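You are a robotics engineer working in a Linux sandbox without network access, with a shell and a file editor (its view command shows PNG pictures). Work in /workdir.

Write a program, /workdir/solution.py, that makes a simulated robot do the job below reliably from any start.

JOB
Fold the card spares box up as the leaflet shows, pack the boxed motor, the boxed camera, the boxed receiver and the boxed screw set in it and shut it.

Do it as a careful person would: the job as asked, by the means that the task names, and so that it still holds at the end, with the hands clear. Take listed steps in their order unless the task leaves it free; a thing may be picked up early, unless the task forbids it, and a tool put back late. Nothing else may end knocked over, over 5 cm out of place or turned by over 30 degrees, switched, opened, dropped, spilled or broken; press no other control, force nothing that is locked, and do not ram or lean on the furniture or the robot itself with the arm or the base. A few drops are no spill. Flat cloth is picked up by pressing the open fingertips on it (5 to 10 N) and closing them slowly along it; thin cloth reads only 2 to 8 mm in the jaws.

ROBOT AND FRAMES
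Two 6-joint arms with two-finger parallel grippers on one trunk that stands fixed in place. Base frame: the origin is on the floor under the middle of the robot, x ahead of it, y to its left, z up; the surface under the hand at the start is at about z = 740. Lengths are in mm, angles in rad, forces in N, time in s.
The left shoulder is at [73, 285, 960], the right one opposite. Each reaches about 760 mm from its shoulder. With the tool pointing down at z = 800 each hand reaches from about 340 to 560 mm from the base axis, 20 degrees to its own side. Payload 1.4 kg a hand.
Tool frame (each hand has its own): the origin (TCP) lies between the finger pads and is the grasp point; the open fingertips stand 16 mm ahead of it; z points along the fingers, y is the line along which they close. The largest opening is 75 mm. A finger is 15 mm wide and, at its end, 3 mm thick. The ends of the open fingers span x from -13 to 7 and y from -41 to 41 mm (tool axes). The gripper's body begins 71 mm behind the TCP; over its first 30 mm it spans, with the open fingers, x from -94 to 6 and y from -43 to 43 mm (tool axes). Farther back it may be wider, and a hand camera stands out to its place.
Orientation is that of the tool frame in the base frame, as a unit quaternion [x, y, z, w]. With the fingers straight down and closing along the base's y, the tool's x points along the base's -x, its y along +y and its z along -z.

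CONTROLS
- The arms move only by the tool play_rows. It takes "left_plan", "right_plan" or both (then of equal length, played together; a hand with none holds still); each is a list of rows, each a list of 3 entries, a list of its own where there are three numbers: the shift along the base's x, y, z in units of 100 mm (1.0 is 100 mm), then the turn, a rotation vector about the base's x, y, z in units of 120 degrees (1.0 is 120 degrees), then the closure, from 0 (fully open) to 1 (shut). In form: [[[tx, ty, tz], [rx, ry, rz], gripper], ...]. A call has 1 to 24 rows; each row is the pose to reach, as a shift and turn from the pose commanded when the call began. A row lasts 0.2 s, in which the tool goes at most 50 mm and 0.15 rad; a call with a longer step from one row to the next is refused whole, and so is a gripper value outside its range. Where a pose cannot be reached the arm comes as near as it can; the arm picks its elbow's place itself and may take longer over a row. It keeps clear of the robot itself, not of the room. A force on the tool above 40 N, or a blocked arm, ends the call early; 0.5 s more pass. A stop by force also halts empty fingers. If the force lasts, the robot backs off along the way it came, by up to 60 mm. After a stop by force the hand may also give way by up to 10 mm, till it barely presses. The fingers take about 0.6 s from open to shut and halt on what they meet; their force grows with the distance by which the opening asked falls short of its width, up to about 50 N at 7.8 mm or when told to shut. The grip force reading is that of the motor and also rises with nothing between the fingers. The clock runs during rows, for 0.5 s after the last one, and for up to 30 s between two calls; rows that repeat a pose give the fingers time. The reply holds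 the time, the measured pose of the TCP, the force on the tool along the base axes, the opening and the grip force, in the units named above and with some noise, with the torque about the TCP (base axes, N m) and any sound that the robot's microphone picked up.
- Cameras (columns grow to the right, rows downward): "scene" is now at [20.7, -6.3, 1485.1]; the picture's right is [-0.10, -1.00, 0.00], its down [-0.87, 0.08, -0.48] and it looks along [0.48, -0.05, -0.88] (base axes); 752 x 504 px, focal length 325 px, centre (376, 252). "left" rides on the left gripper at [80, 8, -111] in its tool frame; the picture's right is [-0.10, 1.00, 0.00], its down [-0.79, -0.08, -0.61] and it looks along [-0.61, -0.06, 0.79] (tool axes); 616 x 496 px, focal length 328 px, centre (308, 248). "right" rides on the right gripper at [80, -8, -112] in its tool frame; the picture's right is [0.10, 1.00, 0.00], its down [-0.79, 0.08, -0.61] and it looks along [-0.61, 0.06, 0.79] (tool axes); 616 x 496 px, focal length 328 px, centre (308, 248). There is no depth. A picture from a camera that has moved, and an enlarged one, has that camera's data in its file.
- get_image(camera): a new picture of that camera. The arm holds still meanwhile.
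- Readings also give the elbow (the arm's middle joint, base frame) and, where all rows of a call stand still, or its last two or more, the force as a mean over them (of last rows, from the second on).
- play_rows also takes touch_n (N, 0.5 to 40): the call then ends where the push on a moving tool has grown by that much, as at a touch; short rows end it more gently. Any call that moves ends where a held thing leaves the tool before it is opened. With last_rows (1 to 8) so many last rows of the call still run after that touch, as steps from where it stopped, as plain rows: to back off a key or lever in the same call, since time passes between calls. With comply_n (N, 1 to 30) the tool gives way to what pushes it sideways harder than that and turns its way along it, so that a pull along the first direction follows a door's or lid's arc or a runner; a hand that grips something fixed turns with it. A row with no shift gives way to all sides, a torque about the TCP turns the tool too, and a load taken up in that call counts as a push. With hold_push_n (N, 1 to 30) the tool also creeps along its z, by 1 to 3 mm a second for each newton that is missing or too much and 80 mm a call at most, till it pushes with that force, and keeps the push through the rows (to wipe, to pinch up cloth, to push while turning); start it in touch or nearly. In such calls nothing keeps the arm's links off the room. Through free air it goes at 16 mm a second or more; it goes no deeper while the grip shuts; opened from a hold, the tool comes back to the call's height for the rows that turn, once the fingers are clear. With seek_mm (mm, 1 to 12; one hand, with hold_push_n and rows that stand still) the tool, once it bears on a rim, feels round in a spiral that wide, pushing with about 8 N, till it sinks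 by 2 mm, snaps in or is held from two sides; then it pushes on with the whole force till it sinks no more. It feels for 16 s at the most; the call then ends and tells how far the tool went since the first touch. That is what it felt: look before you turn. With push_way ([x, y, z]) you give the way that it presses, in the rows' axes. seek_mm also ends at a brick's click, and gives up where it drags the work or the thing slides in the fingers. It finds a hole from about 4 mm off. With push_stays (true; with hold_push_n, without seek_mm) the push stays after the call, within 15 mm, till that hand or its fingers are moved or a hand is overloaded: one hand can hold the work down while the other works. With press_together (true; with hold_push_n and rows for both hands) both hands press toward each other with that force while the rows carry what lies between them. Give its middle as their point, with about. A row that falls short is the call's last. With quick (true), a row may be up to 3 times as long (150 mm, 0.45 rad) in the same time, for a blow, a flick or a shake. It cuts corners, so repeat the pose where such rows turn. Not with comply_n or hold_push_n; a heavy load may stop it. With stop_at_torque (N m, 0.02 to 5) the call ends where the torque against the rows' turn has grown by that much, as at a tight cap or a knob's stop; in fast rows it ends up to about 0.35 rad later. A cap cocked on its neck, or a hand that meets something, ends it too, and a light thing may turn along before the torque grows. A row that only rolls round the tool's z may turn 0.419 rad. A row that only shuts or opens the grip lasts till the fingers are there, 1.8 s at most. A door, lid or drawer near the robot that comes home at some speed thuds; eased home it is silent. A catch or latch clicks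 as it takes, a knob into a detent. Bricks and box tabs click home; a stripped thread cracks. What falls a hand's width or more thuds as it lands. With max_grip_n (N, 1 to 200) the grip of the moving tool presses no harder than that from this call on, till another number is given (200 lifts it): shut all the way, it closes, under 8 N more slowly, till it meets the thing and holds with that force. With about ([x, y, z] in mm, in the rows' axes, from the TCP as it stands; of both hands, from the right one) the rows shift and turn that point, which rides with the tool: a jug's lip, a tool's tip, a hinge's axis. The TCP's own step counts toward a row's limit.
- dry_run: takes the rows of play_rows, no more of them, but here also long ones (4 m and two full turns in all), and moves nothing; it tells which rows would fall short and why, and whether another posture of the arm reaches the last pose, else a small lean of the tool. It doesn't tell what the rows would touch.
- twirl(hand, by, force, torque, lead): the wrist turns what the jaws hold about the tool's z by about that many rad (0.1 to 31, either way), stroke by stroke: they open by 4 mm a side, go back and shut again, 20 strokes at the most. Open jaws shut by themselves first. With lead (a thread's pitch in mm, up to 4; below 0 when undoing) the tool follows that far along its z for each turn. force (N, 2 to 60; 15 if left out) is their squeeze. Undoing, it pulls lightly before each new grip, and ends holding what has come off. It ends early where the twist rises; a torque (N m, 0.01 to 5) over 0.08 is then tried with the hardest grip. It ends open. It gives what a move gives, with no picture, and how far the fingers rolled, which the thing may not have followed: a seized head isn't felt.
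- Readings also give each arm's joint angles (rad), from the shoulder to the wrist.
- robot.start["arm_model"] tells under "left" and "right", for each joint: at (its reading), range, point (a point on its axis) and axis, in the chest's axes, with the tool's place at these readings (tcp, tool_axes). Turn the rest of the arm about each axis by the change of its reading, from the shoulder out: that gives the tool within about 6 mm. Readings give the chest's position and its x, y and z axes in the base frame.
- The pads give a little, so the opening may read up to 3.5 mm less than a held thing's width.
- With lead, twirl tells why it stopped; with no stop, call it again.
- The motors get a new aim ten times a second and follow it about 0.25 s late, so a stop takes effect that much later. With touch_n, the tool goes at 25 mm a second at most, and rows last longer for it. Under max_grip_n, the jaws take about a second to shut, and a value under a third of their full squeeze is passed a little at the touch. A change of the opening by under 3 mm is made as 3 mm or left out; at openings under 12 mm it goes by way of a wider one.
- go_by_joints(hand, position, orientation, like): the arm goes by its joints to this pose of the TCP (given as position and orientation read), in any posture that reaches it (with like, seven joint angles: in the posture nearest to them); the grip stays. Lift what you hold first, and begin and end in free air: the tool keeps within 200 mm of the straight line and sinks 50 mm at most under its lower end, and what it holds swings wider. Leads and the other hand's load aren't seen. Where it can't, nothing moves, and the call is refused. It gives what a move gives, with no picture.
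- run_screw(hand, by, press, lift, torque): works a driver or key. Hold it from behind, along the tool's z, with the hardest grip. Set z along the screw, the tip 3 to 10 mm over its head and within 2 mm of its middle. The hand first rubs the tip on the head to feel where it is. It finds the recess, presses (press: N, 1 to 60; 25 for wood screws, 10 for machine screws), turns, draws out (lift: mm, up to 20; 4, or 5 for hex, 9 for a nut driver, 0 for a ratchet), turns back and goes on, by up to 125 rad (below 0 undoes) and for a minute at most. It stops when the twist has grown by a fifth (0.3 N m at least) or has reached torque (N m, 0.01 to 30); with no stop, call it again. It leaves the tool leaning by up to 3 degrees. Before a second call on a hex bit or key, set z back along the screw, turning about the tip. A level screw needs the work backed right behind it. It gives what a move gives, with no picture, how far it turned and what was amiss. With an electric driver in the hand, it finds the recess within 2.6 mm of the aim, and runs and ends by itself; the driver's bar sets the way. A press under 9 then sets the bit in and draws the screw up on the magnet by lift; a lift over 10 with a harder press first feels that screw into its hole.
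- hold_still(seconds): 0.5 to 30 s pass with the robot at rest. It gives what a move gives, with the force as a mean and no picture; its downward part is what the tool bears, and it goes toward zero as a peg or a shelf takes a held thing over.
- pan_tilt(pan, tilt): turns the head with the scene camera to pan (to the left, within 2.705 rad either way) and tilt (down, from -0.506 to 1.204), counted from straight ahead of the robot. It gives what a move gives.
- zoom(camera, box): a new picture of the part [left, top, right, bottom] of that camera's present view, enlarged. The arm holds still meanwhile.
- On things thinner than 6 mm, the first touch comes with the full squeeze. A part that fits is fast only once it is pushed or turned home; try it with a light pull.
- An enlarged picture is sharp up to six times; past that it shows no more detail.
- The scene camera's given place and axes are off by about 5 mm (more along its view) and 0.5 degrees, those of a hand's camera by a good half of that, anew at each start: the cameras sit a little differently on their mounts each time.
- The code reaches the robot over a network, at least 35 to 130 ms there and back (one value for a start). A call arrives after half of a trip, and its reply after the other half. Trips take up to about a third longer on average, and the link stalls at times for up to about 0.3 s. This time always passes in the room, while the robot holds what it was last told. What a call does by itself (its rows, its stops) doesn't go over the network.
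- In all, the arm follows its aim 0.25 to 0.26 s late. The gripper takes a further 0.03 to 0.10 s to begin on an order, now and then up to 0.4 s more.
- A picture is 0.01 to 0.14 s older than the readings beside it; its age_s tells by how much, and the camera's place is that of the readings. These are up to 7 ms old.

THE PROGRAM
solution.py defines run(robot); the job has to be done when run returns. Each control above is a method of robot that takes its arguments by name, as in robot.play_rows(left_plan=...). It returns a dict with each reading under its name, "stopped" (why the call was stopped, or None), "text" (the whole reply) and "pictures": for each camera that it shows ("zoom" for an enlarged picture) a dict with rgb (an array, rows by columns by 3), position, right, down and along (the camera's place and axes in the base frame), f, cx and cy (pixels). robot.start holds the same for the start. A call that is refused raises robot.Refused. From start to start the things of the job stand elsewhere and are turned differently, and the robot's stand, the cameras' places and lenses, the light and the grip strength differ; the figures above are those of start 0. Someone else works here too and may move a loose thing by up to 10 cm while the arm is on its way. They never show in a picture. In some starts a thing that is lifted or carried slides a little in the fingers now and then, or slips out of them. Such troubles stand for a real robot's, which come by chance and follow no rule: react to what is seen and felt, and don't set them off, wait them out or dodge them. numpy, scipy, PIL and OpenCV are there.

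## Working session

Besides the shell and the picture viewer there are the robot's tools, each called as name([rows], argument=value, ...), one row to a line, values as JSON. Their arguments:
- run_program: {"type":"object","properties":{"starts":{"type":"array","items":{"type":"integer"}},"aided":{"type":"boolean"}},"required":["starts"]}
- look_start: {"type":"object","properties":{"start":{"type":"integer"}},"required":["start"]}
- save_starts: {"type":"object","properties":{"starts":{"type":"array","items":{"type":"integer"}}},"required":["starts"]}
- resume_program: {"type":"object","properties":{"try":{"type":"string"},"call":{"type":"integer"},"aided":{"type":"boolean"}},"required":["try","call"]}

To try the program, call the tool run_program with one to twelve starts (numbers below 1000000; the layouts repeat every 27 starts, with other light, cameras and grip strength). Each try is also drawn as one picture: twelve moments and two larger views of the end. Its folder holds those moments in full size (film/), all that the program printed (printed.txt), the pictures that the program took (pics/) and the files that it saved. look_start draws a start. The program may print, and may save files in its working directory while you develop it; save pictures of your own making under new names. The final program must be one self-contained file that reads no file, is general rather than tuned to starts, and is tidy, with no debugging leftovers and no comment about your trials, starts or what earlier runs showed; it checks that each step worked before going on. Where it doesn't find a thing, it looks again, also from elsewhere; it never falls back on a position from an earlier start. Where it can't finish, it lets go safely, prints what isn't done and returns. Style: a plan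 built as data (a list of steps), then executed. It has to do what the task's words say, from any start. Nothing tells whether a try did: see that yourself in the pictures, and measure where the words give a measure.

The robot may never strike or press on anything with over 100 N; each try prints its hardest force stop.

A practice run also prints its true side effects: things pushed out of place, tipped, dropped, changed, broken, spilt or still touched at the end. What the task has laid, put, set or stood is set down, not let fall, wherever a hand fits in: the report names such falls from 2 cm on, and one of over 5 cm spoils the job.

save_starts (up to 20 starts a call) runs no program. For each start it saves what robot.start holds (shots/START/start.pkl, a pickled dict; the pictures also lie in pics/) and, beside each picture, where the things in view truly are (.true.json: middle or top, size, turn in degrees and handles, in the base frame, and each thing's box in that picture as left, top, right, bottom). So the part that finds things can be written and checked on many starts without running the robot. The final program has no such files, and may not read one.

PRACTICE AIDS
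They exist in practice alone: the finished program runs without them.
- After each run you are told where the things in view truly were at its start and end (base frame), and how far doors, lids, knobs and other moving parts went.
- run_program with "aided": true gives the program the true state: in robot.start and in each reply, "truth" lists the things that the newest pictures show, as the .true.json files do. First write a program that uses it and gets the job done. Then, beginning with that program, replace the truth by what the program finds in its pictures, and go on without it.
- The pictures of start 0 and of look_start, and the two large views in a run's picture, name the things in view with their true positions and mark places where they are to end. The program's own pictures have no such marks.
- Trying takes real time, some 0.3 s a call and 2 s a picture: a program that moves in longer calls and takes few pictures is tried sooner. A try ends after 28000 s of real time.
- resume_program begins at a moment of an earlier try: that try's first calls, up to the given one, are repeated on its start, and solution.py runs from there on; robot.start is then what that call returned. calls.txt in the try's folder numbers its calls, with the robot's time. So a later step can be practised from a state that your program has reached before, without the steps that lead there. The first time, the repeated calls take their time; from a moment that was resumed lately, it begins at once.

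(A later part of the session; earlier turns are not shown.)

```bash
cd /workdir; cat src/60_pack.py src/70_plan.py; cat dev/x.py dev/p.py dev/e3.py dev/e5.py dev/b.sh
```

```text
# ---------------------------------------------------------------- packing

# What the fingers have to keep clear of, as (u, v, length, width): the walls, and all behind the back ears.
WALLS = [(-73, 0, 8, 196), (0, 97, 150, 5), (0, -97, 150, 5), (170, 0, 200, 196)]


def jaws_on(part, opening, height=0.0):
    return vec(*part.middle, PART_LEVEL + 10 + height), rz(part.heading) @ rx(rad(28)) @ frame(-Z, -Y), opening


def obstacles(work, name):
    walls = [Part(work.box.at(u, v, 0)[:2], work.box.heading, (length, width, 48)) for u, v, length, width in WALLS]
    return walls + [part for other, part in work.parts.items() if other != name]


def room(box, part):
    """How far a part lies within that stretch of the box's floor which the wings and the tuck leave free."""
    u, v, w = ((part.corners() - box.at(0, 0, 0)) @ box.R).T
    return min(u.min() + 55, 66 - u.max(), 80 - np.abs(v).max(), 46 - w.max())


def choose_grasp(work, name):
    """The part as the jaws should take it, and their opening."""
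    arm, things = work.rig.arm["right"], obstacles(work, name)

    def merit(grasp):
        part, opening = grasp
        fingers = part.spots([side * (opening / 2 + out) for side in (-1, 1) for out in (0, 5)], np.linspace(-18, 12, 4))
        reach = min(slack(arm.joints(*jaws_on(part, 0, height)[:2])) for height in (0, 56))
        return (min(4, *(thing.gap(fingers) for thing in things)) + 200 * min(reach - 0.05, 0)
                - 2 * part.heading ** 2 + 0.15 * (opening - 1.5 * part.size[0]))

    sides = [work.parts[name].turned(quarters) for quarters in (-1, 0, 1)]
    best = max(((part, min(FULL_OPENING, part.size[0] + spare)) for part in sides for spare in (24, 12)), key=merit)
    if merit(best) < -10:
        raise Failed("the fingers cannot get at the " + name)
    return best


def choose_place(work, name, size):
    """The part at its place in the box, or as near to that as the others leave room for it and the fingers."""
    box, things = work.box, obstacles(work, name)

    def placed(shift):
        return Part(box.at(*(PARTS[name].place + shift), 0)[:2], box.heading, size)

    def merit(shift):
        part = placed(shift)
        spots = part.spots(np.linspace(-1, 1, 5) * (size[0] / 2 + 11), np.linspace(-1, 1, 5) * size[1] / 2)
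        return min(4, room(box, part) - 3, *(thing.gap(spots) for thing in things)) - 0.03 * norm(shift)

    return placed(max((vec(u, v) for u in range(-63, 64, 3) for v in range(-96, 97, 6)), key=merit))


def find_part(work, name):
    """Look for a part from the head, then from the right hand, over the tray and beside the box."""
    rig = work.rig
    if work.sight([name, *(other for other in PARTS if other != name)]):
        return
    for spot in (work.tray.at(0, 0, 0), work.box.at(-20, -90, 0)):
        pose = viewpoint(rig.arm["right"], spot, 95, 0, 0)
        if pose:
            rig.travel({"right": pose})
            if work.sight([name], work.hand_view(spot[None], 170)):
                return
    raise Failed("the %s is not to be seen" % name)


def pack(work, name):
    """Carry a part low over the wall and set it down on the box's floor."""
    rig, box = work.rig, work.box
    find_part(work, name)
    part, opening = choose_grasp(work, name)
    approach(rig, {"right": jaws_on(part, opening, 40)}, TABLE + 90)
    work.peek(name)
    rig.move({"right": [jaws_on(part, opening)]}, 40)
    rig.move({"right": [jaws_on(part, 0.0)]}, rest=7, max_grip_n=18)
    check_grip(rig, "right", name, 14, opening - 4)
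    there = choose_place(work, name, part.size)
    way = [part, there]
    if room(box, part) < -25:
        way.insert(1, there._replace(middle=box.at(min((there.middle - box.middle) @ box.R[:2, 0], 10), -135, 0)[:2]))
    rig.move({"right": [jaws_on(stage, 0.0, 56) for stage in way]}, 100, rest=1)
    rig.move({"right": [jaws_on(there, 0.0, -3)]}, 35, rest=1)
    check_grip(rig, "right", name, 14, opening - 4)
    opening = rig.arm["right"].width + 14
    rig.move({"right": [jaws_on(there, opening, -3)]}, rest=3, max_grip_n=200)
    work.parts[name] = there
    work.finished.add(name)
    rig.move({"right": [jaws_on(there, opening, 67)]}, 80)


# ---------------------------------------------------------------- the plan

def places(tray):
    """Where each part of the job is done: the box's middle and its heading."""
    ahead, near, side = tray.middle[0] + 50, tray.middle[0] - 92, tray.left_rim()

    def fixed(x, y, heading):
        return vec(x, y), rad(heading)

    def turned(x, y, turn):
        """The heading counts from the left arm's line of reach."""
        return vec(x, y), np.arctan2(y - 300, x - 60) + rad(turn)

    return {
        "flat": fixed(np.clip(ahead, 360, 395), side + 168, -8),
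        "one side up": turned(np.clip(ahead, 365, 395), max(side + 218, 135), 15),
        "folding": fixed(388, side + 150, -8),
        "first raise": fixed(max(near, 368), side + 137, -4),
        "tuck": turned(max(near, 325), side + 155, 85),
        "right wing": turned(max(near, 352), 248, -2),
        "left wing": turned(max(near, 350), max(side + 180, 135), 24),
        "second raise": fixed(max(near, 355), side + 145, -8),
        "packing": fixed(max(near, 340), side + 145, -15),
        "shutting": turned(max(near, 365), side + 160, 35),
        "middle": turned(max(near, 345), side + 240, 15),
    }


# A check tells by how much (mm or degrees) the work is better than a step has to leave it.

def finished(thing):
    return lambda work: 0 if thing in work.finished else -np.inf


def lies_at(place):
    return lambda work: nearness(work.box, *work.place(place))


def folded(panel, least):
    return lambda work: work.box.folds[panel] - least


def upright(work):
    return min(work.box.folds[hand + " side"] for hand in HANDS) - 80


def packed(name):
    """A part that fell into the box is taken up again and set down, if the fingers can get at it."""
    def check(work):
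        return min(room(work.box, work.parts[name]), 0 if name in work.finished else -1) if work.sight([name]) else -np.inf
    return check


def shut(work):
    return work.box.folds["back wall"] + work.box.folds["lid"] - 172


# A step whose check gives spare or more beforehand is left out.
Step = namedtuple("Step", "name action arguments check spare", defaults=(np.inf,))
TRIES, LEEWAY = 3, 6.0

PLAN = [
    Step("find the blank and the tray", survey, (), finished("survey")),
    Step("lay the blank straight", lay_blank, (), lies_at("flat"), 0),
    Step("fold the left side up", fold_side, ("left side", (20, 20, -28, -1), "one side up"), folded("left side", 72)),
    Step("fold the right side up", fold_side, ("right side", (0, 22, 33, 1), "folding"), folded("right side", 72)),
    Step("fold the left front ear in", fold_ear, ("left", "front"), folded("left front ear", 58)),
    Step("fold the right front ear in", fold_ear, ("right", "front"), folded("right front ear", 58)),
    Step("fold the left back ear in", fold_ear, ("left", "back"), folded("left back ear", 58)),
    Step("fold the right back ear in", fold_ear, ("right", "back"), folded("right back ear", 58)),
    Step("set the box back in place", set_back, ("right side", (0, 22, 33, 1), "folding"), lies_at("folding"), 0),
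    Step("raise the front wall", raise_front, (), folded("front wall", 35)),
    Step("set the sides upright", straighten_sides, (), upright),
    Step("roll the inner wall over", roll_front, (), finished("click")),
    Step("firm the left back ear", firm_ear, ("left",), folded("left back ear", 81), 7),
    Step("firm the right back ear", firm_ear, ("right",), folded("right back ear", 81), 7),
    Step("raise the back wall and lid", raise_lid, ("first raise", 18, 129.8), folded("back wall", 30)),
    Step("fold the tuck in", fold_flap, ("tuck", (-12, 30, 17), (58, 20, -40, -1), 25, 108, 1, 62, "middle"), folded("tuck", 45)),
    Step("fold the right wing in", fold_flap, ("right wing", (-58, 56, 36), (22, 20, 20, 1), 50, 150, 2, 88), folded("right wing", 81)),
    Step("fold the left wing in", fold_flap, ("left wing", (-40, 38, 17), (0, 20, -28, -1), 50, 150, 2, 88), folded("left wing", 81)),
    Step("stand the lid up again", raise_lid, ("second raise", 13, 93.2, "packing"), folded("back wall", 30)),
    *[Step("pack the " + name, pack, (name,), packed(name)) for name in PARTS],
    Step("shut the lid", shut_lid, (), shut),
    Step("press the front wall home", press_home, (), shut),
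]


def retreat(rig):
    """Open both hands where they are, draw them back and park them."""
    for _ in range(3):
        try:
            for hand in HANDS:
                pose = rig.goal(hand)
                if pose[0][2] < TABLE + 200:
                    if 1 < rig.arm[hand].width < 60 and rig.arm[hand].grip > 8:
                        pose = (*pose[:2], min(FULL_OPENING, rig.arm[hand].width + 22))
                    rig.move({hand: [pose[:3]] * 3 + [drawn_back(pose, 30), lifted(drawn_back(pose, 30), 60)]}, 60, max_grip_n=200)
            park(rig)
            return
        except Stopped:
            pass


def attempt(work, step):
    """Try a step once and look at the outcome; its check's result."""
    try:
        step.action(work, *step.arguments)
        park(work.rig)
    except (Failed, work.rig.robot.Refused) as trouble:
        print("%s: %s" % (step.name, trouble))
        dbg("FAILED", step.name, trouble)
        retreat(work.rig)
    try:
        if work.box:
            work.look()
        return step.check(work)
    except Failed as trouble:
        print("%s: %s" % (step.name, trouble))
        return -np.inf


def execute(work, plan):
    """Do the steps in order, each again while its check fails; returns those that are not done."""
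    for index, step in enumerate(plan):
        if step.spare < np.inf and step.check(work) >= step.spare:
            continue
        for _ in range(TRIES):
            work.mark(step.name + " %d" % _)
            result = attempt(work, step)
            if result >= 0:
                break
        if result < -LEEWAY:
            return plan[index:]
    return []


def run(robot):
    left = execute(Work(robot), PLAN)
    print("Not done: " + "; ".join(step.name for step in left) if left else "The box is folded, packed and shut.")
SMOKE = False; SEE = False
def truth_pose(T, n):
    b = T['card spares box']; hd = rad(b['yaw'] + 90)
    for k in ('front wall', 'back wall'):
        if k in T and T[k]['n'] == n:
            a = T[k]['axis']; h = np.arctan2(a[1], a[0]) + np.pi / 2; h += np.pi * np.round((hd - h) / np.pi); hd = (hd + 2 * h) / 3; break
    return vec(*b['centre'][:2]), hd
def tname(k): return k.replace('lid wing', 'wing').replace('lid flap', 'tuck').replace('lid tuck', 'tuck')
ABBR = {k: {'inner wall': 'in', 'wall top': 'top', 'front wall': 'F', 'back wall': 'B', 'left side': 'L', 'right side': 'R', 'lid': 'lid', 'tuck': 'tk'}.get(k) or ''.join(w[0] for w in k.split()) for k in FLAPS}
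class Dev(Work):
    """logs the estimate against the truth"""
    def __init__(s, rig, st):
        s.rig = rig; s.box = s.seen = s.tray = s.grasp = s.off = None; s.slip, s.parts, s.finished = np.zeros(3), {}, set()
        s.turn = 0.; s.pivot = vec(364, 94); s.step = ''
        if st:
            s.box = s.seen = Box(st['middle'], st['angle'], {k: st['folds'][k] for k in FLAPS}, st.get('pitch', 0.))
            for k in ('grasp', 'turn', 'pivot', 'off', 'slip', 'finished'):
                if k in st: setattr(s, k, st[k])
            if 'finished' not in st and s.box.folds['wall top'] > 65: s.finished.add('click')
            s.parts = {k: Part(*v) for k, v in st.get('parts', {}).items()}
            s.tray = Tray(st['tray'], st['tray_heading'])
    def mine(s, p): return s.pivot + s.off + rz(s.turn)[:2, :2] @ (vec(*p[:2]) - s.pivot)
    def mark(s, tag):
        s.step = tag
        if s.box and s.tray: mark(s.rig, tag, middle=s.box.middle, angle=s.box.heading, folds=s.box.folds, pitch=s.box.pitch, off=s.off, grasp=s.grasp, turn=s.turn, pivot=s.pivot, tray=s.tray.middle, tray_heading=s.tray.heading, slip=s.slip, finished=s.finished, parts={k: tuple(v) for k, v in s.parts.items()})
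    def loc(s, h):
        p, R = s.rig.arm[h].pose(); b = s.box; z = b.R.T @ R[:, 2]
        return '%s %s l%.0f,%.0f o%.1f F%s' % (h[0].upper(), np.round(b.R.T @ (p - b.at(0, 0, 0))).astype(int), deg(np.arctan2(-z[0], -z[2])), deg(np.arctan2(-z[1], -z[2])), s.rig.arm[h].width, np.round(b.R.T @ s.rig.arm[h].force).astype(int))
    def note(s, tag): SPY.expected = s.box; SPY.tag = tag; SPY.step = s.step
    def see(s, tag=''):
        if SMOKE: return
        hands = ' '.join(s.loc(h) for h in HANDS if s.rig.arm[h].pose()[0][2] < 960)
        if SEE is True or SEE and any(k in s.step for k in SEE):
            s.note(tag); s.rig.overview([box_corners(s.box)[0] + d for d in (vec(30, 30, 0), vec(-30, -30, 0))]); SPY.show('  ' + tag); _OUT[-1] += ' | ' + hands
        else: dbg('    .', SPY.n, tag, hands)
    def peek(s, name):
        if not SMOKE: s.note('peek ' + name); s.rig.look('right')
    def look(s, held=False):
        if SMOKE: s.seen = s.box; return
        if s.off is None and 'card spares box' in SPY.T:
            s.pivot, hd = truth_pose(SPY.T, SPY.T['card spares box']['n']); s.off = s.box.middle - s.pivot; s.turn = s.box.heading - hd; t = SPY.T['order tray']
            dbg('blank', s.box.middle, float(deg(s.box.heading)), 'off', s.off, float(deg(s.turn)), 'tray', s.tray.middle, s.tray.middle - s.mine(t['centre']))
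        s.note('held' if held else 'look'); n0 = len(SPY.cams); s.match = 0.
        try: Work.look(s, held)
        finally:
            T = SPY.T; b = s.box; true = None; line = ''
            if s.off is not None:
                t = T['card spares box']; m, hd = truth_pose(T, SPY.n); hd += s.turn
                fresh = {tname(k): t['now'] for k, t in T.items() if 'now' in t and t['n'] == SPY.n}
                pitch = deg(np.arcsin(np.clip((t['centre'][2] - 741.3) / 78, -1, 1))); pitch = max(pitch, 0) if t['tilt'] > 1 and held else 0
                true = Box(s.mine(m) + 78 * (1 - np.cos(rad(pitch))) * vec(np.cos(hd), np.sin(hd)), hd, {**b.folds, **fresh}, pitch)
                SPY.cams[n0]['truth'] = (true.middle, true.heading, true.folds, true.pitch, set(fresh))
                e = b.numbers() - true.numbers(); line = 'err %.0f,%.0f,%.1f ' % tuple(e[:3]) + ('p%.0f/%.0f ' % (b.pitch, true.pitch)) * held
            dbg(SPY.n, 'HELD' if held else 'LOOK', '%d,%d,%d' % tuple(b.numbers()[:3]), 'm%.2f' % s.match + '*' * (len(SPY.cams) - n0 - 1), line +
                ' '.join('%s=%.0f' % (ABBR[k], (true or b).folds[k]) + ('(%.0f!)' % b.folds[k] if true and abs(true.folds[k] - b.folds[k]) > (12 if k in FRONT[1:] else 5) else '') for k in FLAPS))
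    def sight(s, names, view=None):
        if SMOKE:
            for k in names:
                t = SMOKE.T[k]; l, w, h = PARTS[k].size
                if k not in s.finished: s.parts[k] = Part(vec(*t['centre'][:2]), rad(t['yaw'] + 90), (w, l, h))
            return True
        s.note('sight'); ok = Work.sight(s, names, view); k = names[0]; line = ''
        if ok:
            p = s.parts[k]; line = 'uv %s hd %.0f size %s' % ((p.middle - s.box.middle) @ s.box.R[:2, :2], deg(p.heading - s.box.heading), p.size)
            if s.off is not None and k in SPY.T: t = SPY.T[k]; line += ' err %s %.0f z %d tilt %d' % (p.middle - s.mine(t['centre']), (deg(p.heading - s.turn) - t['yaw'] + 45) % 90 - 45, t['centre'][2], t['tilt'])
        dbg('   sight', k, ok, '%.2f' % s.score * (len(names) == 1), line)
        return ok
def part(first='', last=None):
    names = [s.name for s in PLAN]; a = [i for i, n in enumerate(names) if first in n][0]; b = [i for i, n in enumerate(names) if last in n][0] if last else 99
    return PLAN[a:b + 1]
def go(w, first='', last=None, tries=3):
    global TRIES; TRIES = tries; plan = part(first, last)
    if SMOKE: plan = [s._replace(check=lambda w: 0, spare=np.inf) for s in plan]
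    left = execute(w, plan); dbg('LEFT', [s.name for s in left[:1]]); w.mark('end')
def experiment(rig, st):
    go(Dev(rig, st))
SEE = True
def experiment(rig, st):
    w = Dev(rig, st); name = TAG[:-2]
    if TAG == 'low': tuck_in(w); park(rig); w.look()
    else: go(w, name, name, 1)
#!/bin/bash
# b.sh EXP.py [RUN TAG]...
cd /workdir; e=$1; shift
{ cat src/*.py dev/dbg.py
python3 - "$@" <<'P'
import pickle,zlib,base64,glob,sys
A=[a for a in sys.argv[1:] if a]; S=[]
for run,tag in zip(A[::2],A[1::2]):
    r=(glob.glob('runs/'+run) or sorted(glob.glob('runs/%s*'%run)))[-1]; s=dict(pickle.load(open(r+'/log.pkl','rb'))['states'][tag],tag=tag)
    S.append(base64.b64encode(zlib.compress(pickle.dumps(s))).decode()); print('resume',r[5:],s['n'],file=sys.stderr)
print('STATES = %r; STATE = STATES[0] if STATES else None'%S)
P
cat $e; } > solution.py
python3 -c "import solution"
```

```bash
cd /workdir; cat src/50_fold.py
```

```text
# ---------------------------------------------------------------- basic moves

SAFE_HEIGHT = TABLE + 120
FINGER_EDGE = 6.0


def contact(point, R, offset, opening, push=NO_PUSH):
    """The pose that brings the spot at offset (tool axes, from between the fingertips) to point."""
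    return point - R @ np.array(offset, float), R, opening, np.array(push, float)


def lifted(pose, height):
    return pose[0] + height * Z, pose[1], pose[2]


def drawn_back(pose, distance):
    return pose[0] - distance * pose[1][:, 2], pose[1], pose[2]


def pushing(pose, push):
    return pose[0], pose[1], pose[2], np.array(push, float)


def reaching_lean(arm, point):
    """By how many degrees a hand has to lean toward its shoulder to reach so far."""
    return float(np.clip((norm((arm.base - point)[:2]) - 440) / 5.2, 0, 45))


def standing(arm, point, side=None, lean=0.0, camera=None):
    """Fingers down, the hand leaning by lean degrees toward side, and toward its shoulder as far as the reach asks.

    The camera faces the shoulder, or as nearly the given way as the wrist allows.
    """
    home = (arm.base - point) * vec(1, 1, 0)
    slope = np.tan(rad(lean)) * unit(home if side is None else side)
    slope = slope + unit(home) * max(0.0, np.tan(rad(reaching_lean(arm, point))) - slope @ unit(home))
    turn = 0.0 if camera is None else np.arctan2(np.cross(home, camera)[2], home @ camera)
    return frame(-Z - slope, rz(np.clip(turn, -rad(98), rad(98))) @ home)


def approach(rig, goals, height=SAFE_HEIGHT):
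    """Go up, across, and down to poses in free air."""
    rig.move({hand: [lifted(rig.goal(hand), max(0.0, height - rig.goal(hand)[0][2]))] for hand in goals}, 120)
    rig.travel({hand: lifted(pose, max(0.0, height - pose[0][2])) for hand, pose in goals.items()})
    rig.travel(goals)


def press_down(rig, poses, force):
    approach(rig, {hand: lifted(pose, 20) for hand, pose in poses.items()})
    rig.move({hand: [pose] + [pushing(lifted(pose, -3), -share * force * Z) for share in np.linspace(0, 1, 8)]
              for hand, pose in poses.items()}, 30)


def let_up(rig, hands, height=30.0):
    poses = {hand: rig.goal(hand) for hand in hands}
    rig.move({hand: [pose[:3], drawn_back(lifted(pose, height / 2), height / 2)] for hand, pose in poses.items()}, 50)


def check_grip(rig, hand, thing, least=1.0, most=6.0):
    if not least <= rig.arm[hand].width <= most:
        raise Failed("the %s hand did not get hold of the %s" % (hand, thing))


def hold_pose(box, hand, u, v, lean=22.0, turn=0.0):
    """Both open fingertips on the card, one behind the other, the hand leaning to its own side."""
    s = SIDE[hand]
    R = box.R @ rz(s * rad(turn)) @ rx(-s * rad(lean)) @ frame(-Z, s * Y)
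    return contact(box.at(u, v, CARD), R, (FINGER_EDGE, 0, 0), FULL_OPENING)


def turned_about(pose, pivot, turn):
    return pivot + expm(turn) @ (pose[0] - pivot), expm(turn) @ pose[1], *pose[2:]


# ---------------------------------------------------------------- folding

def lay_blank(work):
    """Take the flat blank between two fingertips, by its side edges, and slide it to its place."""
    rig, way = work.rig, way_to(work.box, *work.place("flat"))

    def merit(u):
        spot = way[0].at(u, -142, 0)
        return min(work.tray.gap(spot), 32) - 0.1 * abs(spot[0] - 400)

    along = max(range(-60, 61, 15), key=merit)

    def fingers(*stages):
        """Each stage is the blank's place, the tips' gap to its edges, their height, their squeeze and their press."""
        paths = {}
        for hand, s in SIDE.items():
            lean = 1.3 * max(reaching_lean(rig.arm[hand], box.at(along, 150 * s, 0)) for box in way)
            R = ry(-rad(lean)) @ rx(s * rad(4)) @ frame(-Z, -X)
            paths[hand] = [contact(box.at(along, s * (145 + gap), height), box.R @ R, (FINGER_EDGE * min(1, lean / 5), 0, 0), 0.0,
                                   box.R @ vec(0, -s * squeeze, -down)) for box, gap, height, squeeze, down in stages]
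        return paths

    approach(rig, {hand: poses[0][:3] for hand, poses in fingers((way[0], 10, 15, 0, 0)).items()})
    rig.move(fingers((way[0], 10, -2, 0, 0), (way[0], 10, -2, 0, 2.5), (way[0], 0, -2, 1.5, 3.5), (way[0], 0, -2, 5, 3.5)), 25, rest=1)
    work.see("edges")
    dbg("span", norm(rig.arm["left"].pose()[0] - rig.arm["right"].pose()[0]))
    if norm(rig.arm["left"].pose()[0] - rig.arm["right"].pose()[0]) < 280:
        raise Failed("the fingertips did not catch the blank's edges")
    rig.move(fingers(*[(box, 0, 3, 5, 0) for box in way]), 45, rest=2)
    work.see("there")
    rig.move(fingers((way[-1], 0, 0, 4, 0.5), (way[-1], 0, 0, 0, 0.5), (way[-1], 5, 2, 0, 0), (way[-1], 6, 45, 0, 0)), 40)
    work.box = way[-1]


def prise_sides(work):
    """Get the left fingers under the left side, then bend both sides far enough that they stay off the table."""
    rig, box = work.rig, work.box
    first, second = (FINGER_EDGE, -39, 0), (FINGER_EDGE, 39, 0)

    def fingers(point, offset, lean, yaw=0, roll=0, push=(0, 0, 0)):
        R = box.R @ rz(rad(yaw)) @ ry(rad(roll)) @ rx(-rad(lean)) @ frame(-Z, -Y)
        return contact(box.at(*point), R, offset, FULL_OPENING, box.R @ vec(*push))

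    press_down(rig, {"right": hold_pose(box, "right", 27, -115, 26)}, 24)
    approach(rig, {"left": fingers((60, 150, 15), first, -10, -8)})
    push = (0, -6, 0)
    rig.move({"left": [
        fingers((60, 149, 0), first, -10, -8),
        fingers((60, 149, 0), first, -10, -8, 0, (0, 0, -2)),
        fingers((60, 142, 0), first, -10, -8, 0, (0, -2, -2)),
        fingers((60, 142, 0), first, -10, -8, 0, (0, -6, -2)),
        fingers((60, 142, 21), first, -10, -8, 0, push),
        fingers((60, 142, 21), first, -10, -8, -12, push),
        fingers((60, 142, 21), first, -10, 0, -12, push),
        fingers((-18, 142, 5), second, -10, 5, -12, push),
        fingers((-18, 141, 22), (FINGER_EDGE, 39, -17), 0, 5, 0, (0, -4, 0)),
        fingers((-18, 141, 22), (FINGER_EDGE, 39, -17), 25, 0, 0, (0, -3, 0))]}, 20)

    def arc(angle, force):
        a = rad(angle)
        point = (60, -96.5 + 238.6 * np.cos(a), 238.6 * np.sin(a))
        return fingers(point, (FINGER_EDGE, -39, -min(30, 2 * angle + 8)), np.interp(angle, (6, 18, 30, 68), (25, 35, 35, 15)),
                       -0.25 * (angle - 6), 0, (0, -force * np.sin(a) - np.interp(angle, (6, 20), (2, 0.5)), force * np.cos(a)))

    rig.move({"left": [arc(a, min(1.4, a / 15)) for a in (6, 12, 20, 30, 40, 50, 62)]}, 80, rest=2)
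    rig.move({"left": [arc(a, max(0, a - 35) / 25) for a in (56, 50, 42, 30, 18)]}, 80)
    rig.move({"left": [drawn_back(rig.goal("left"), 60)]})

    def raised(tilt, slope, radius, opening):
        a, b = rad(tilt), rad(slope)
        tip = box.at(20, -96.5 + 193 * np.cos(a) + radius * np.cos(b), HINGE_LEVEL + 193 * np.sin(a) + radius * np.sin(b))
        return tip, box.folded("left side", slope).pinch("left side", 0, 0, -28, -1)[1], opening

    rig.travel({"left": raised(15, 32, 75, 60.0)})
    rig.move({"left": [raised(15, 32, 20, 60.0)]}, 60)
    rig.move({"left": [raised(15, 32, 20, 0.0)]}, rest=4)
    check_grip(rig, "left", "left side")
    let_up(rig, ["right"], 60)
    park(rig, ["right"])
    rig.move({"left": [raised(tilt, slope, 20, 0.0) for tilt, slope in ((15, 38), (8, 45), (0, 55))]}, 60)
    work.box = box.folded("left side", 55).folded("right side", 18)
    work.see("laid")


def swing(work, hand, panel, grip, angles, down=3.0):
    """Turn a pinched panel about its crease through these angles."""
    steps = np.concatenate([np.linspace(a, b, 2 + int(abs(b - a) / 10)) for a, b in zip(angles, angles[1:])])
    work.rig.move({hand: [(*work.box.folded(panel, a).pinch(panel, *grip), 0.0, -down * Z) for a in steps]}, 60, rest=2)


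def take_hold(work, hand, panel, grip, angle, opening=30.0):
    rig = work.rig
    pose = (*work.box.folded(panel, angle).pinch(panel, *grip), opening)
    approach(rig, {hand: drawn_back(pose, 45)})
    rig.move({hand: [pose]}, 50)
    rig.move({hand: [(*pose[:2], 0.0)]}, rest=4)
    check_grip(rig, hand, panel)


def scoop(work, hand, panel, grip, width, slope=40.0):
    """Pinch a panel that stands only a little off the table: the lower finger goes under, then the upper one shuts."""
    rig, box = work.rig, work.box
    along, _, skew, side = grip
    edge = box.pinch(panel, along, width, skew, side)[0] - 2.5 * Z
    _, out, _, normal = box.folded(panel, slope).crease(panel)
    R = box.folded(panel, slope).pinch(panel, *grip)[1]
    depth = min(width - grip[1], (edge[2] - TABLE - 3) / out[2])
    lower, away = edge - depth * out, unit(out * vec(1, 1, 0))

    def jaws(back, opening):
        return lower + back * away + opening / 2 * normal, R, opening

    approach(rig, {hand: jaws(depth + 14, 34.0)})
    rig.move({hand: [jaws(0, 34.0), jaws(0, 11.0)]}, 25, rest=3)
    grip = (along, width - depth, skew, side)
    rig.move({hand: [(*box.folded(panel, slope).pinch(panel, *grip), 0.0)]}, 20, rest=3)
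    check_grip(rig, hand, panel)
    work.box = box.folded(panel, slope)
    return grip


def withdraw(rig, hand, poses, speed=80):
    """Lead an opened hand away; card that springs after the fingers can end the first attempt."""
    try:
        rig.move({hand: poses}, speed)
    except Stopped as stop:
        if "left the tool" not in str(stop):
            raise
        rig.move({hand: poses[-1:]}, speed)


def let_go(work, hand, opening=30.0, distance=50.0):
    rig = work.rig
    pose = (*rig.goal(hand)[:2], opening)
    rig.move({hand: [rig.goal(hand)[:3]]})
    withdraw(rig, hand, [pose] * 3 + [drawn_back(pose, distance), lifted(drawn_back(pose, distance), 45)])


def way_to(box, middle, heading):
    return [box.moved(box.middle + t * (middle - box.middle), box.heading + t * (heading - box.heading))
            for t in np.linspace(0, 1, 5)]


def nearness(box, middle, heading):
    """By how much the box is nearer to a place than it has to be."""
    return 16 - max(norm(box.middle - middle), 2.7 * abs(deg(box.heading - heading)))


def fold_side(work, panel, grip, place):
    """Card springs back by nearly half, so bend the side far over, twice; then carry the box on by it."""
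    angle = work.box.folds[panel]
    if panel == "left side" and min(angle, work.box.folds["right side"]) < 10:
        prise_sides(work)
    elif angle < 40:
        grip = scoop(work, "left", panel, grip, 45.6)
    else:
        take_hold(work, "left", panel, grip, angle)
        work.box = work.box.folded(panel, angle)
    for angles in ((work.box.folds[panel], 147), (147, 100, 147)):
        swing(work, "left", panel, grip, angles)
        work.rig.wait(10)
    swing(work, "left", panel, grip, (147, 85), 1.0)
    carry_by_side(work, panel, grip, place)


def carry_by_side(work, panel, grip, place):
    way = way_to(work.box.folded(panel, 85), *work.place(place))
    work.rig.move({"left": [(*box.pinch(panel, *grip), 0.0) for box in way]}, 50, rest=1)
    work.box = way[-1]
    let_go(work, "left", 36.0)


def set_back(work, panel, grip, place):
    take_hold(work, "left", panel, grip, work.box.folds[panel])
    carry_by_side(work, panel, grip, place)


def leading_spot(R, normal, depth, opening=0.0):
    """The spot of the fingers, up to depth from their tips, that meets a face first which they push along normal."""
    corners = np.array([(x, y * (opening / 2 + 3 + 0.12 * z), -z) for z in (0, depth) for x in (6, -6 - 0.93 * z)
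                        for y in (-1, 1)], float)
    lead = corners @ R.T @ normal
    weight = np.exp((lead - lead.max()) / 2.5)
    spot = weight @ corners / weight.sum()
    return spot + R.T @ normal * (lead.max() - spot @ R.T @ normal)


def fold_ear(work, hand, end):
    rig, box, s = work.rig, work.box, SIDE[hand]
    panel = "%s %s ear" % (hand, end)
    spot = box.at(106, -50 * s, CARD) if end == "back" else box.at(25, -40 * s, CARD)
    holder = standing(rig.arm[OTHER[hand]], spot, box.R @ (-s * Y), 24)
    press_down(rig, {OTHER[hand]: contact(spot, holder, (0, 0, 0), 0.0)}, 10 if end == "back" else 14)
    facing = 1.0 if panel == "left front ear" else -1.0

    def pose(angle, force, gap=0.0):
        middle, out, axis, normal = box.folded(panel, angle).crease(panel)
        camera = facing * box.folded(panel, min(angle + 30 * (facing > 0), 100)).crease(panel)[1]
        side = box.R @ vec(np.interp(angle, (10, 70), (0.85, 0.15)) if end == "front" else 0.15, s, 0)
        if facing > 0:
            side = -box.folded(panel, min(angle, 120)).crease(panel)[3] * vec(1, 1, 0)
        R = standing(rig.arm[hand], middle + 40 * out, side, 25, camera)
        height = np.interp(angle, (0, 50, 100), (9, 14, 28))
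        lead = R @ leading_spot(R, normal, 42 - height) @ normal
        tip = middle + np.interp(angle, (60, 110), (43, 39)) * out - (CARD / 2 + gap + lead) * normal
        return tip + axis * (TABLE + height - tip[2]) / axis[2], R, 0.0, force * normal

    start = min(box.folds[panel] - 3, 60)
    approach(rig, {hand: pose(start, 0, 10)[:3]})
    rig.move({hand: [pose(a, 0.8 + a / 150) for a in np.linspace(start, 50, 5)]}, 40)
    rig.move({hand: [pose(a, 0.8 + a / 150) for a in np.linspace(50, 145, 9)]}, 60, rest=3)
    work.see(panel)
    rig.move({hand: [pose(a, f, gap) for a, f, gap in ((120, 1.5, 0), (95, 0.5, 0), (70, 0, 6))]}, 80)
    let_up(rig, HANDS, 60)
    work.box = work.box.folded(panel, 80)


def rolled(box, front, top, inner):
    return box.folded("front wall", front).folded("wall top", top).folded("inner wall", inner)


def raise_front(work):
    """Tip the box by its right side, put a finger under the front flap, and push the flap up and over."""
    rig, box = work.rig, work.box
    grip, angle = (15, 26, 10, 1), box.folds["right side"]

    def pin(folds, spot, depth, lean, push):
        R = box.R @ rx(-rad(lean)) @ frame(-Z, -Y)
        point = rolled(box, *folds).at(*spot, 0, "inner wall")
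        edge = (FINGER_EDGE * np.cos(rad(min(sum(folds), 90))), (3 + 0.12 * depth) * min(1, sum(folds) / 45), -depth)
        return contact(point, R, edge * vec(1, np.sign(R[:, 1] @ box.R[:, 0]), 1), 0.0, box.R @ vec(*push))

    take_hold(work, "right", "right side", grip, angle)
    held = rig.goal("right")
    rig.move({"right": [turned_about(held, box.at(270, 0, 0), box.R[:, 1] * rad(8))]}, 40)
    under = pin((11, 4, 4), (-155, 83), 14, 38, (0, 0, 0))
    approach(rig, {"left": (under[0] + box.R @ vec(0, 45, 8), *under[1:])})
    rig.move({"left": [under]}, 40)
    work.see("under")
    rig.move({"right": [turned_about(held, box.at(270, 0, 0), box.R[:, 1] * rad(2))]}, 30)
    let_go(work, "right")
    box = box.moved(box.middle - box.R[:2, :2] @ vec(4, 6), box.heading)
    work.see("rests")
    hold = hold_pose(box, "right", 10, -25, 27, 10)
    approach(rig, {"right": lifted(hold, 30)})
    rig.move({"right": [lifted(hold, 12)] + [pushing(hold, -20 * share * Z) for share in np.linspace(0, 1, 8)],
              "left": [under] + [pushing(under, box.R @ vec(0, -4, 2) * share) for share in np.linspace(0.3, 1, 8)]}, 30)
    work.see("held")
    rig.move({"left": [pin((20, 8, 8), (-155, 92.5), 18, 38, (1.5, -4, 5)),
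                       pin((35, 10, 10), (-158, 92.5), 24, 38, (3.5, -3, 4))]}, 40)
    work.see("35")
    rig.move({"left": [pin((50, 10, 10), (-162, 92.5), 26, 38, (5, -1.5, 2.5)),
                       pin((70, 10, 10), (-162, 72), 0, 35, (5.5, 0, 0))]}, 40)
    work.see("70")
    rig.move({"left": [pin((88, 15, 15), (-162, 70), 0, 30, (8, 0, -3)),
                       pin((90, 30, 30), (-162, 70), 0, 25, (7, 0, -9))]}, 40, rest=3)
    work.see("over")
    rig.move({"left": [pin((75, 35, 35), (-162, 70), 0, 25, (3, 0, -5)), pin((45, 20, 20), (-162, 70), 0, 25, (0, 0, 0)),
                       pin((30, 20, 20), (-175, 80), 0, 25, (0, 0, 0))]}, 60)
    let_up(rig, HANDS, 60)
    work.box = rolled(box, 50, 1, 1)


def straighten_sides(work):
    """Push both sides upright from outside."""
    rig, box = work.rig, work.box

    def finger(hand, angle, force):
        s, panel = SIDE[hand], hand + " side"
        point = box.folded(panel, angle).at(-10, 130 * s, 0, panel)
        R = standing(rig.arm[hand], point, box.R @ (s * Y), 30)
        normal = box.folded(panel, angle).crease(panel)[3]
        return contact(point, R, leading_spot(R, normal, 10), 0.0, force * normal)

    approach(rig, {hand: finger(hand, 55, 0)[:3] for hand in HANDS})
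    rig.move({hand: [finger(hand, 80, 1), finger(hand, 95, 3)] for hand in HANDS}, 25, rest=12)
    work.see("upright")
    rig.move({hand: [finger(hand, 62, 0)] for hand in HANDS}, 30)
    let_up(rig, HANDS, 60)
    work.box = box.folded("left side", 85).folded("right side", 85)


def roll_front(work):
    """Push the inner wall over with one finger, squeeze it against the front wall, and press its tabs into the slots."""
    rig, box = work.rig, work.box

    def finger(folds, opening, push, gap=0.0):
        total = sum(folds)
        R = box.R @ ry(rad(np.interp(total, (55, 100), (7, -4)))) @ rx(-rad(33)) @ frame(-Z, Y)
        far = np.sign(R[:, 1] @ box.R[:, 0])
        edge = np.interp(total, (60, 90), (1, 0))
        spot = (FINGER_EDGE, far * (opening / 2 + np.interp(total, (60, 90, 170, 190), (4.5, 3, 3, 0))), -13 * edge)
        point = rolled(box, *folds).at(-163 - 9.4 * edge, 25, -gap, "inner wall")
        return contact(point, R, spot, opening, box.R @ vec(push[0], 0, push[1]))

    def clamp(u, lean, opening, down, twist=0.0):
        return box.at(u, 24, 17), box.R @ ry(rad(lean)) @ rx(-rad(33)) @ frame(-Z, Y), opening, box.R @ vec(-twist, 0, -down)

    start = [box.folds[panel] for panel in ("front wall", "wall top", "inner wall")]
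    if start[1] + start[2] < 70:
        path = [finger(start, 4, (0, 0), 12), finger(start, 4, (0, 0)), finger((70, 2, 1), 24, (1, 0)), finger((88, 5, 3), 50, (2.5, 0)),
                finger((91, 14, 8), 50, (6, -2)), finger((91, 35, 9), 50, (4.2, -4.2)), finger((90, 55, 12), 50, (2.4, -5.6)),
                finger((90, 70, 20), 50, (0.5, -7)), finger((90, 78, 35), 48, (-1, -6.5)), finger((90, 82, 50), 37, (-1, -5.5))]
    else:
        path = [lifted(clamp(-80, 0, 75.0, 0), 11), lifted(clamp(-60, 0, 75.0, 0), 19),
                pushing(lifted(clamp(-41, 0, 75.0, 0), 28), 3 * box.R[:, 0]), pushing(lifted(clamp(-56, -2, 44.0, 0), 30), 3 * box.R[:, 0]),
                finger((90, 62, 58), 44, (1, -3)), finger((90, 75, 60), 37, (-1, -5.5))]
    holder = {"right": hold_pose(box, "right", 45, -50, 30, 5)}
    rig.heard.clear()
    press_down(rig, holder, 20)
    approach(rig, {"left": path[0][:3]})
    rig.move({"left": path[1:4]}, 40, rest=1)
    work.see("113")
    rig.move({"left": path[4:] + [finger((90, 82, 65), 29, (-1, -4.5))]}, 25, rest=2)
    work.see("237")
    rig.move({"left": [clamp(-68, -2, 31.0, 1)]}, 25)
    rig.move({"left": [clamp(-68, -2, 0.0, 0)]}, rest=3)
    check_grip(rig, "left", "rolled wall", 7.0, 26.0)
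    for _ in range(3):
        work.see("shut")
        rig.move({"left": [clamp(-75, -2, 0.0, 0), clamp(-75, -14, 0.0, -2, -3)]}, 25, rest=2)
        work.see("back")
        rig.move({"left": [clamp(-75, -2, 0.0, 0)]}, 25, rest=1)
        work.see("again")
        let_up(rig, ["right"], 60)
        park(rig, ["right"])
        rig.move({"left": [clamp(-75, 1, 0.0, 8, 2), clamp(-75, 7, 0.0, 13, 6), clamp(-75, 14, 0.0, 16, 9)]}, 20, rest=3)
        work.see("leant")
        rig.move({"left": [clamp(-75, 12, 0.0, 8, 5), clamp(-75, 9, 0.0, 2, 1)]}, 60)
        if "click" in rig.heard:
            break
        rig.move({"left": [clamp(-75, -2, 0.0, 1)]}, 30)
        press_down(rig, holder, 20)
    locked = "click" in rig.heard
    if locked:
        work.finished.add("click")
    free = lifted(clamp(-75, 8, 36.0, 0), 5) if locked else clamp(-75, -2, FULL_OPENING, 0)
    withdraw(rig, "left", [(*free[:2], 0.0), free, free, free, drawn_back(free, 50 if locked else 75)])
    work.box = rolled(box, 90, 80, 100) if locked else rolled(box, 50, 54, 58)
    let_up(rig, ["right"], 0 if locked else 60)
```

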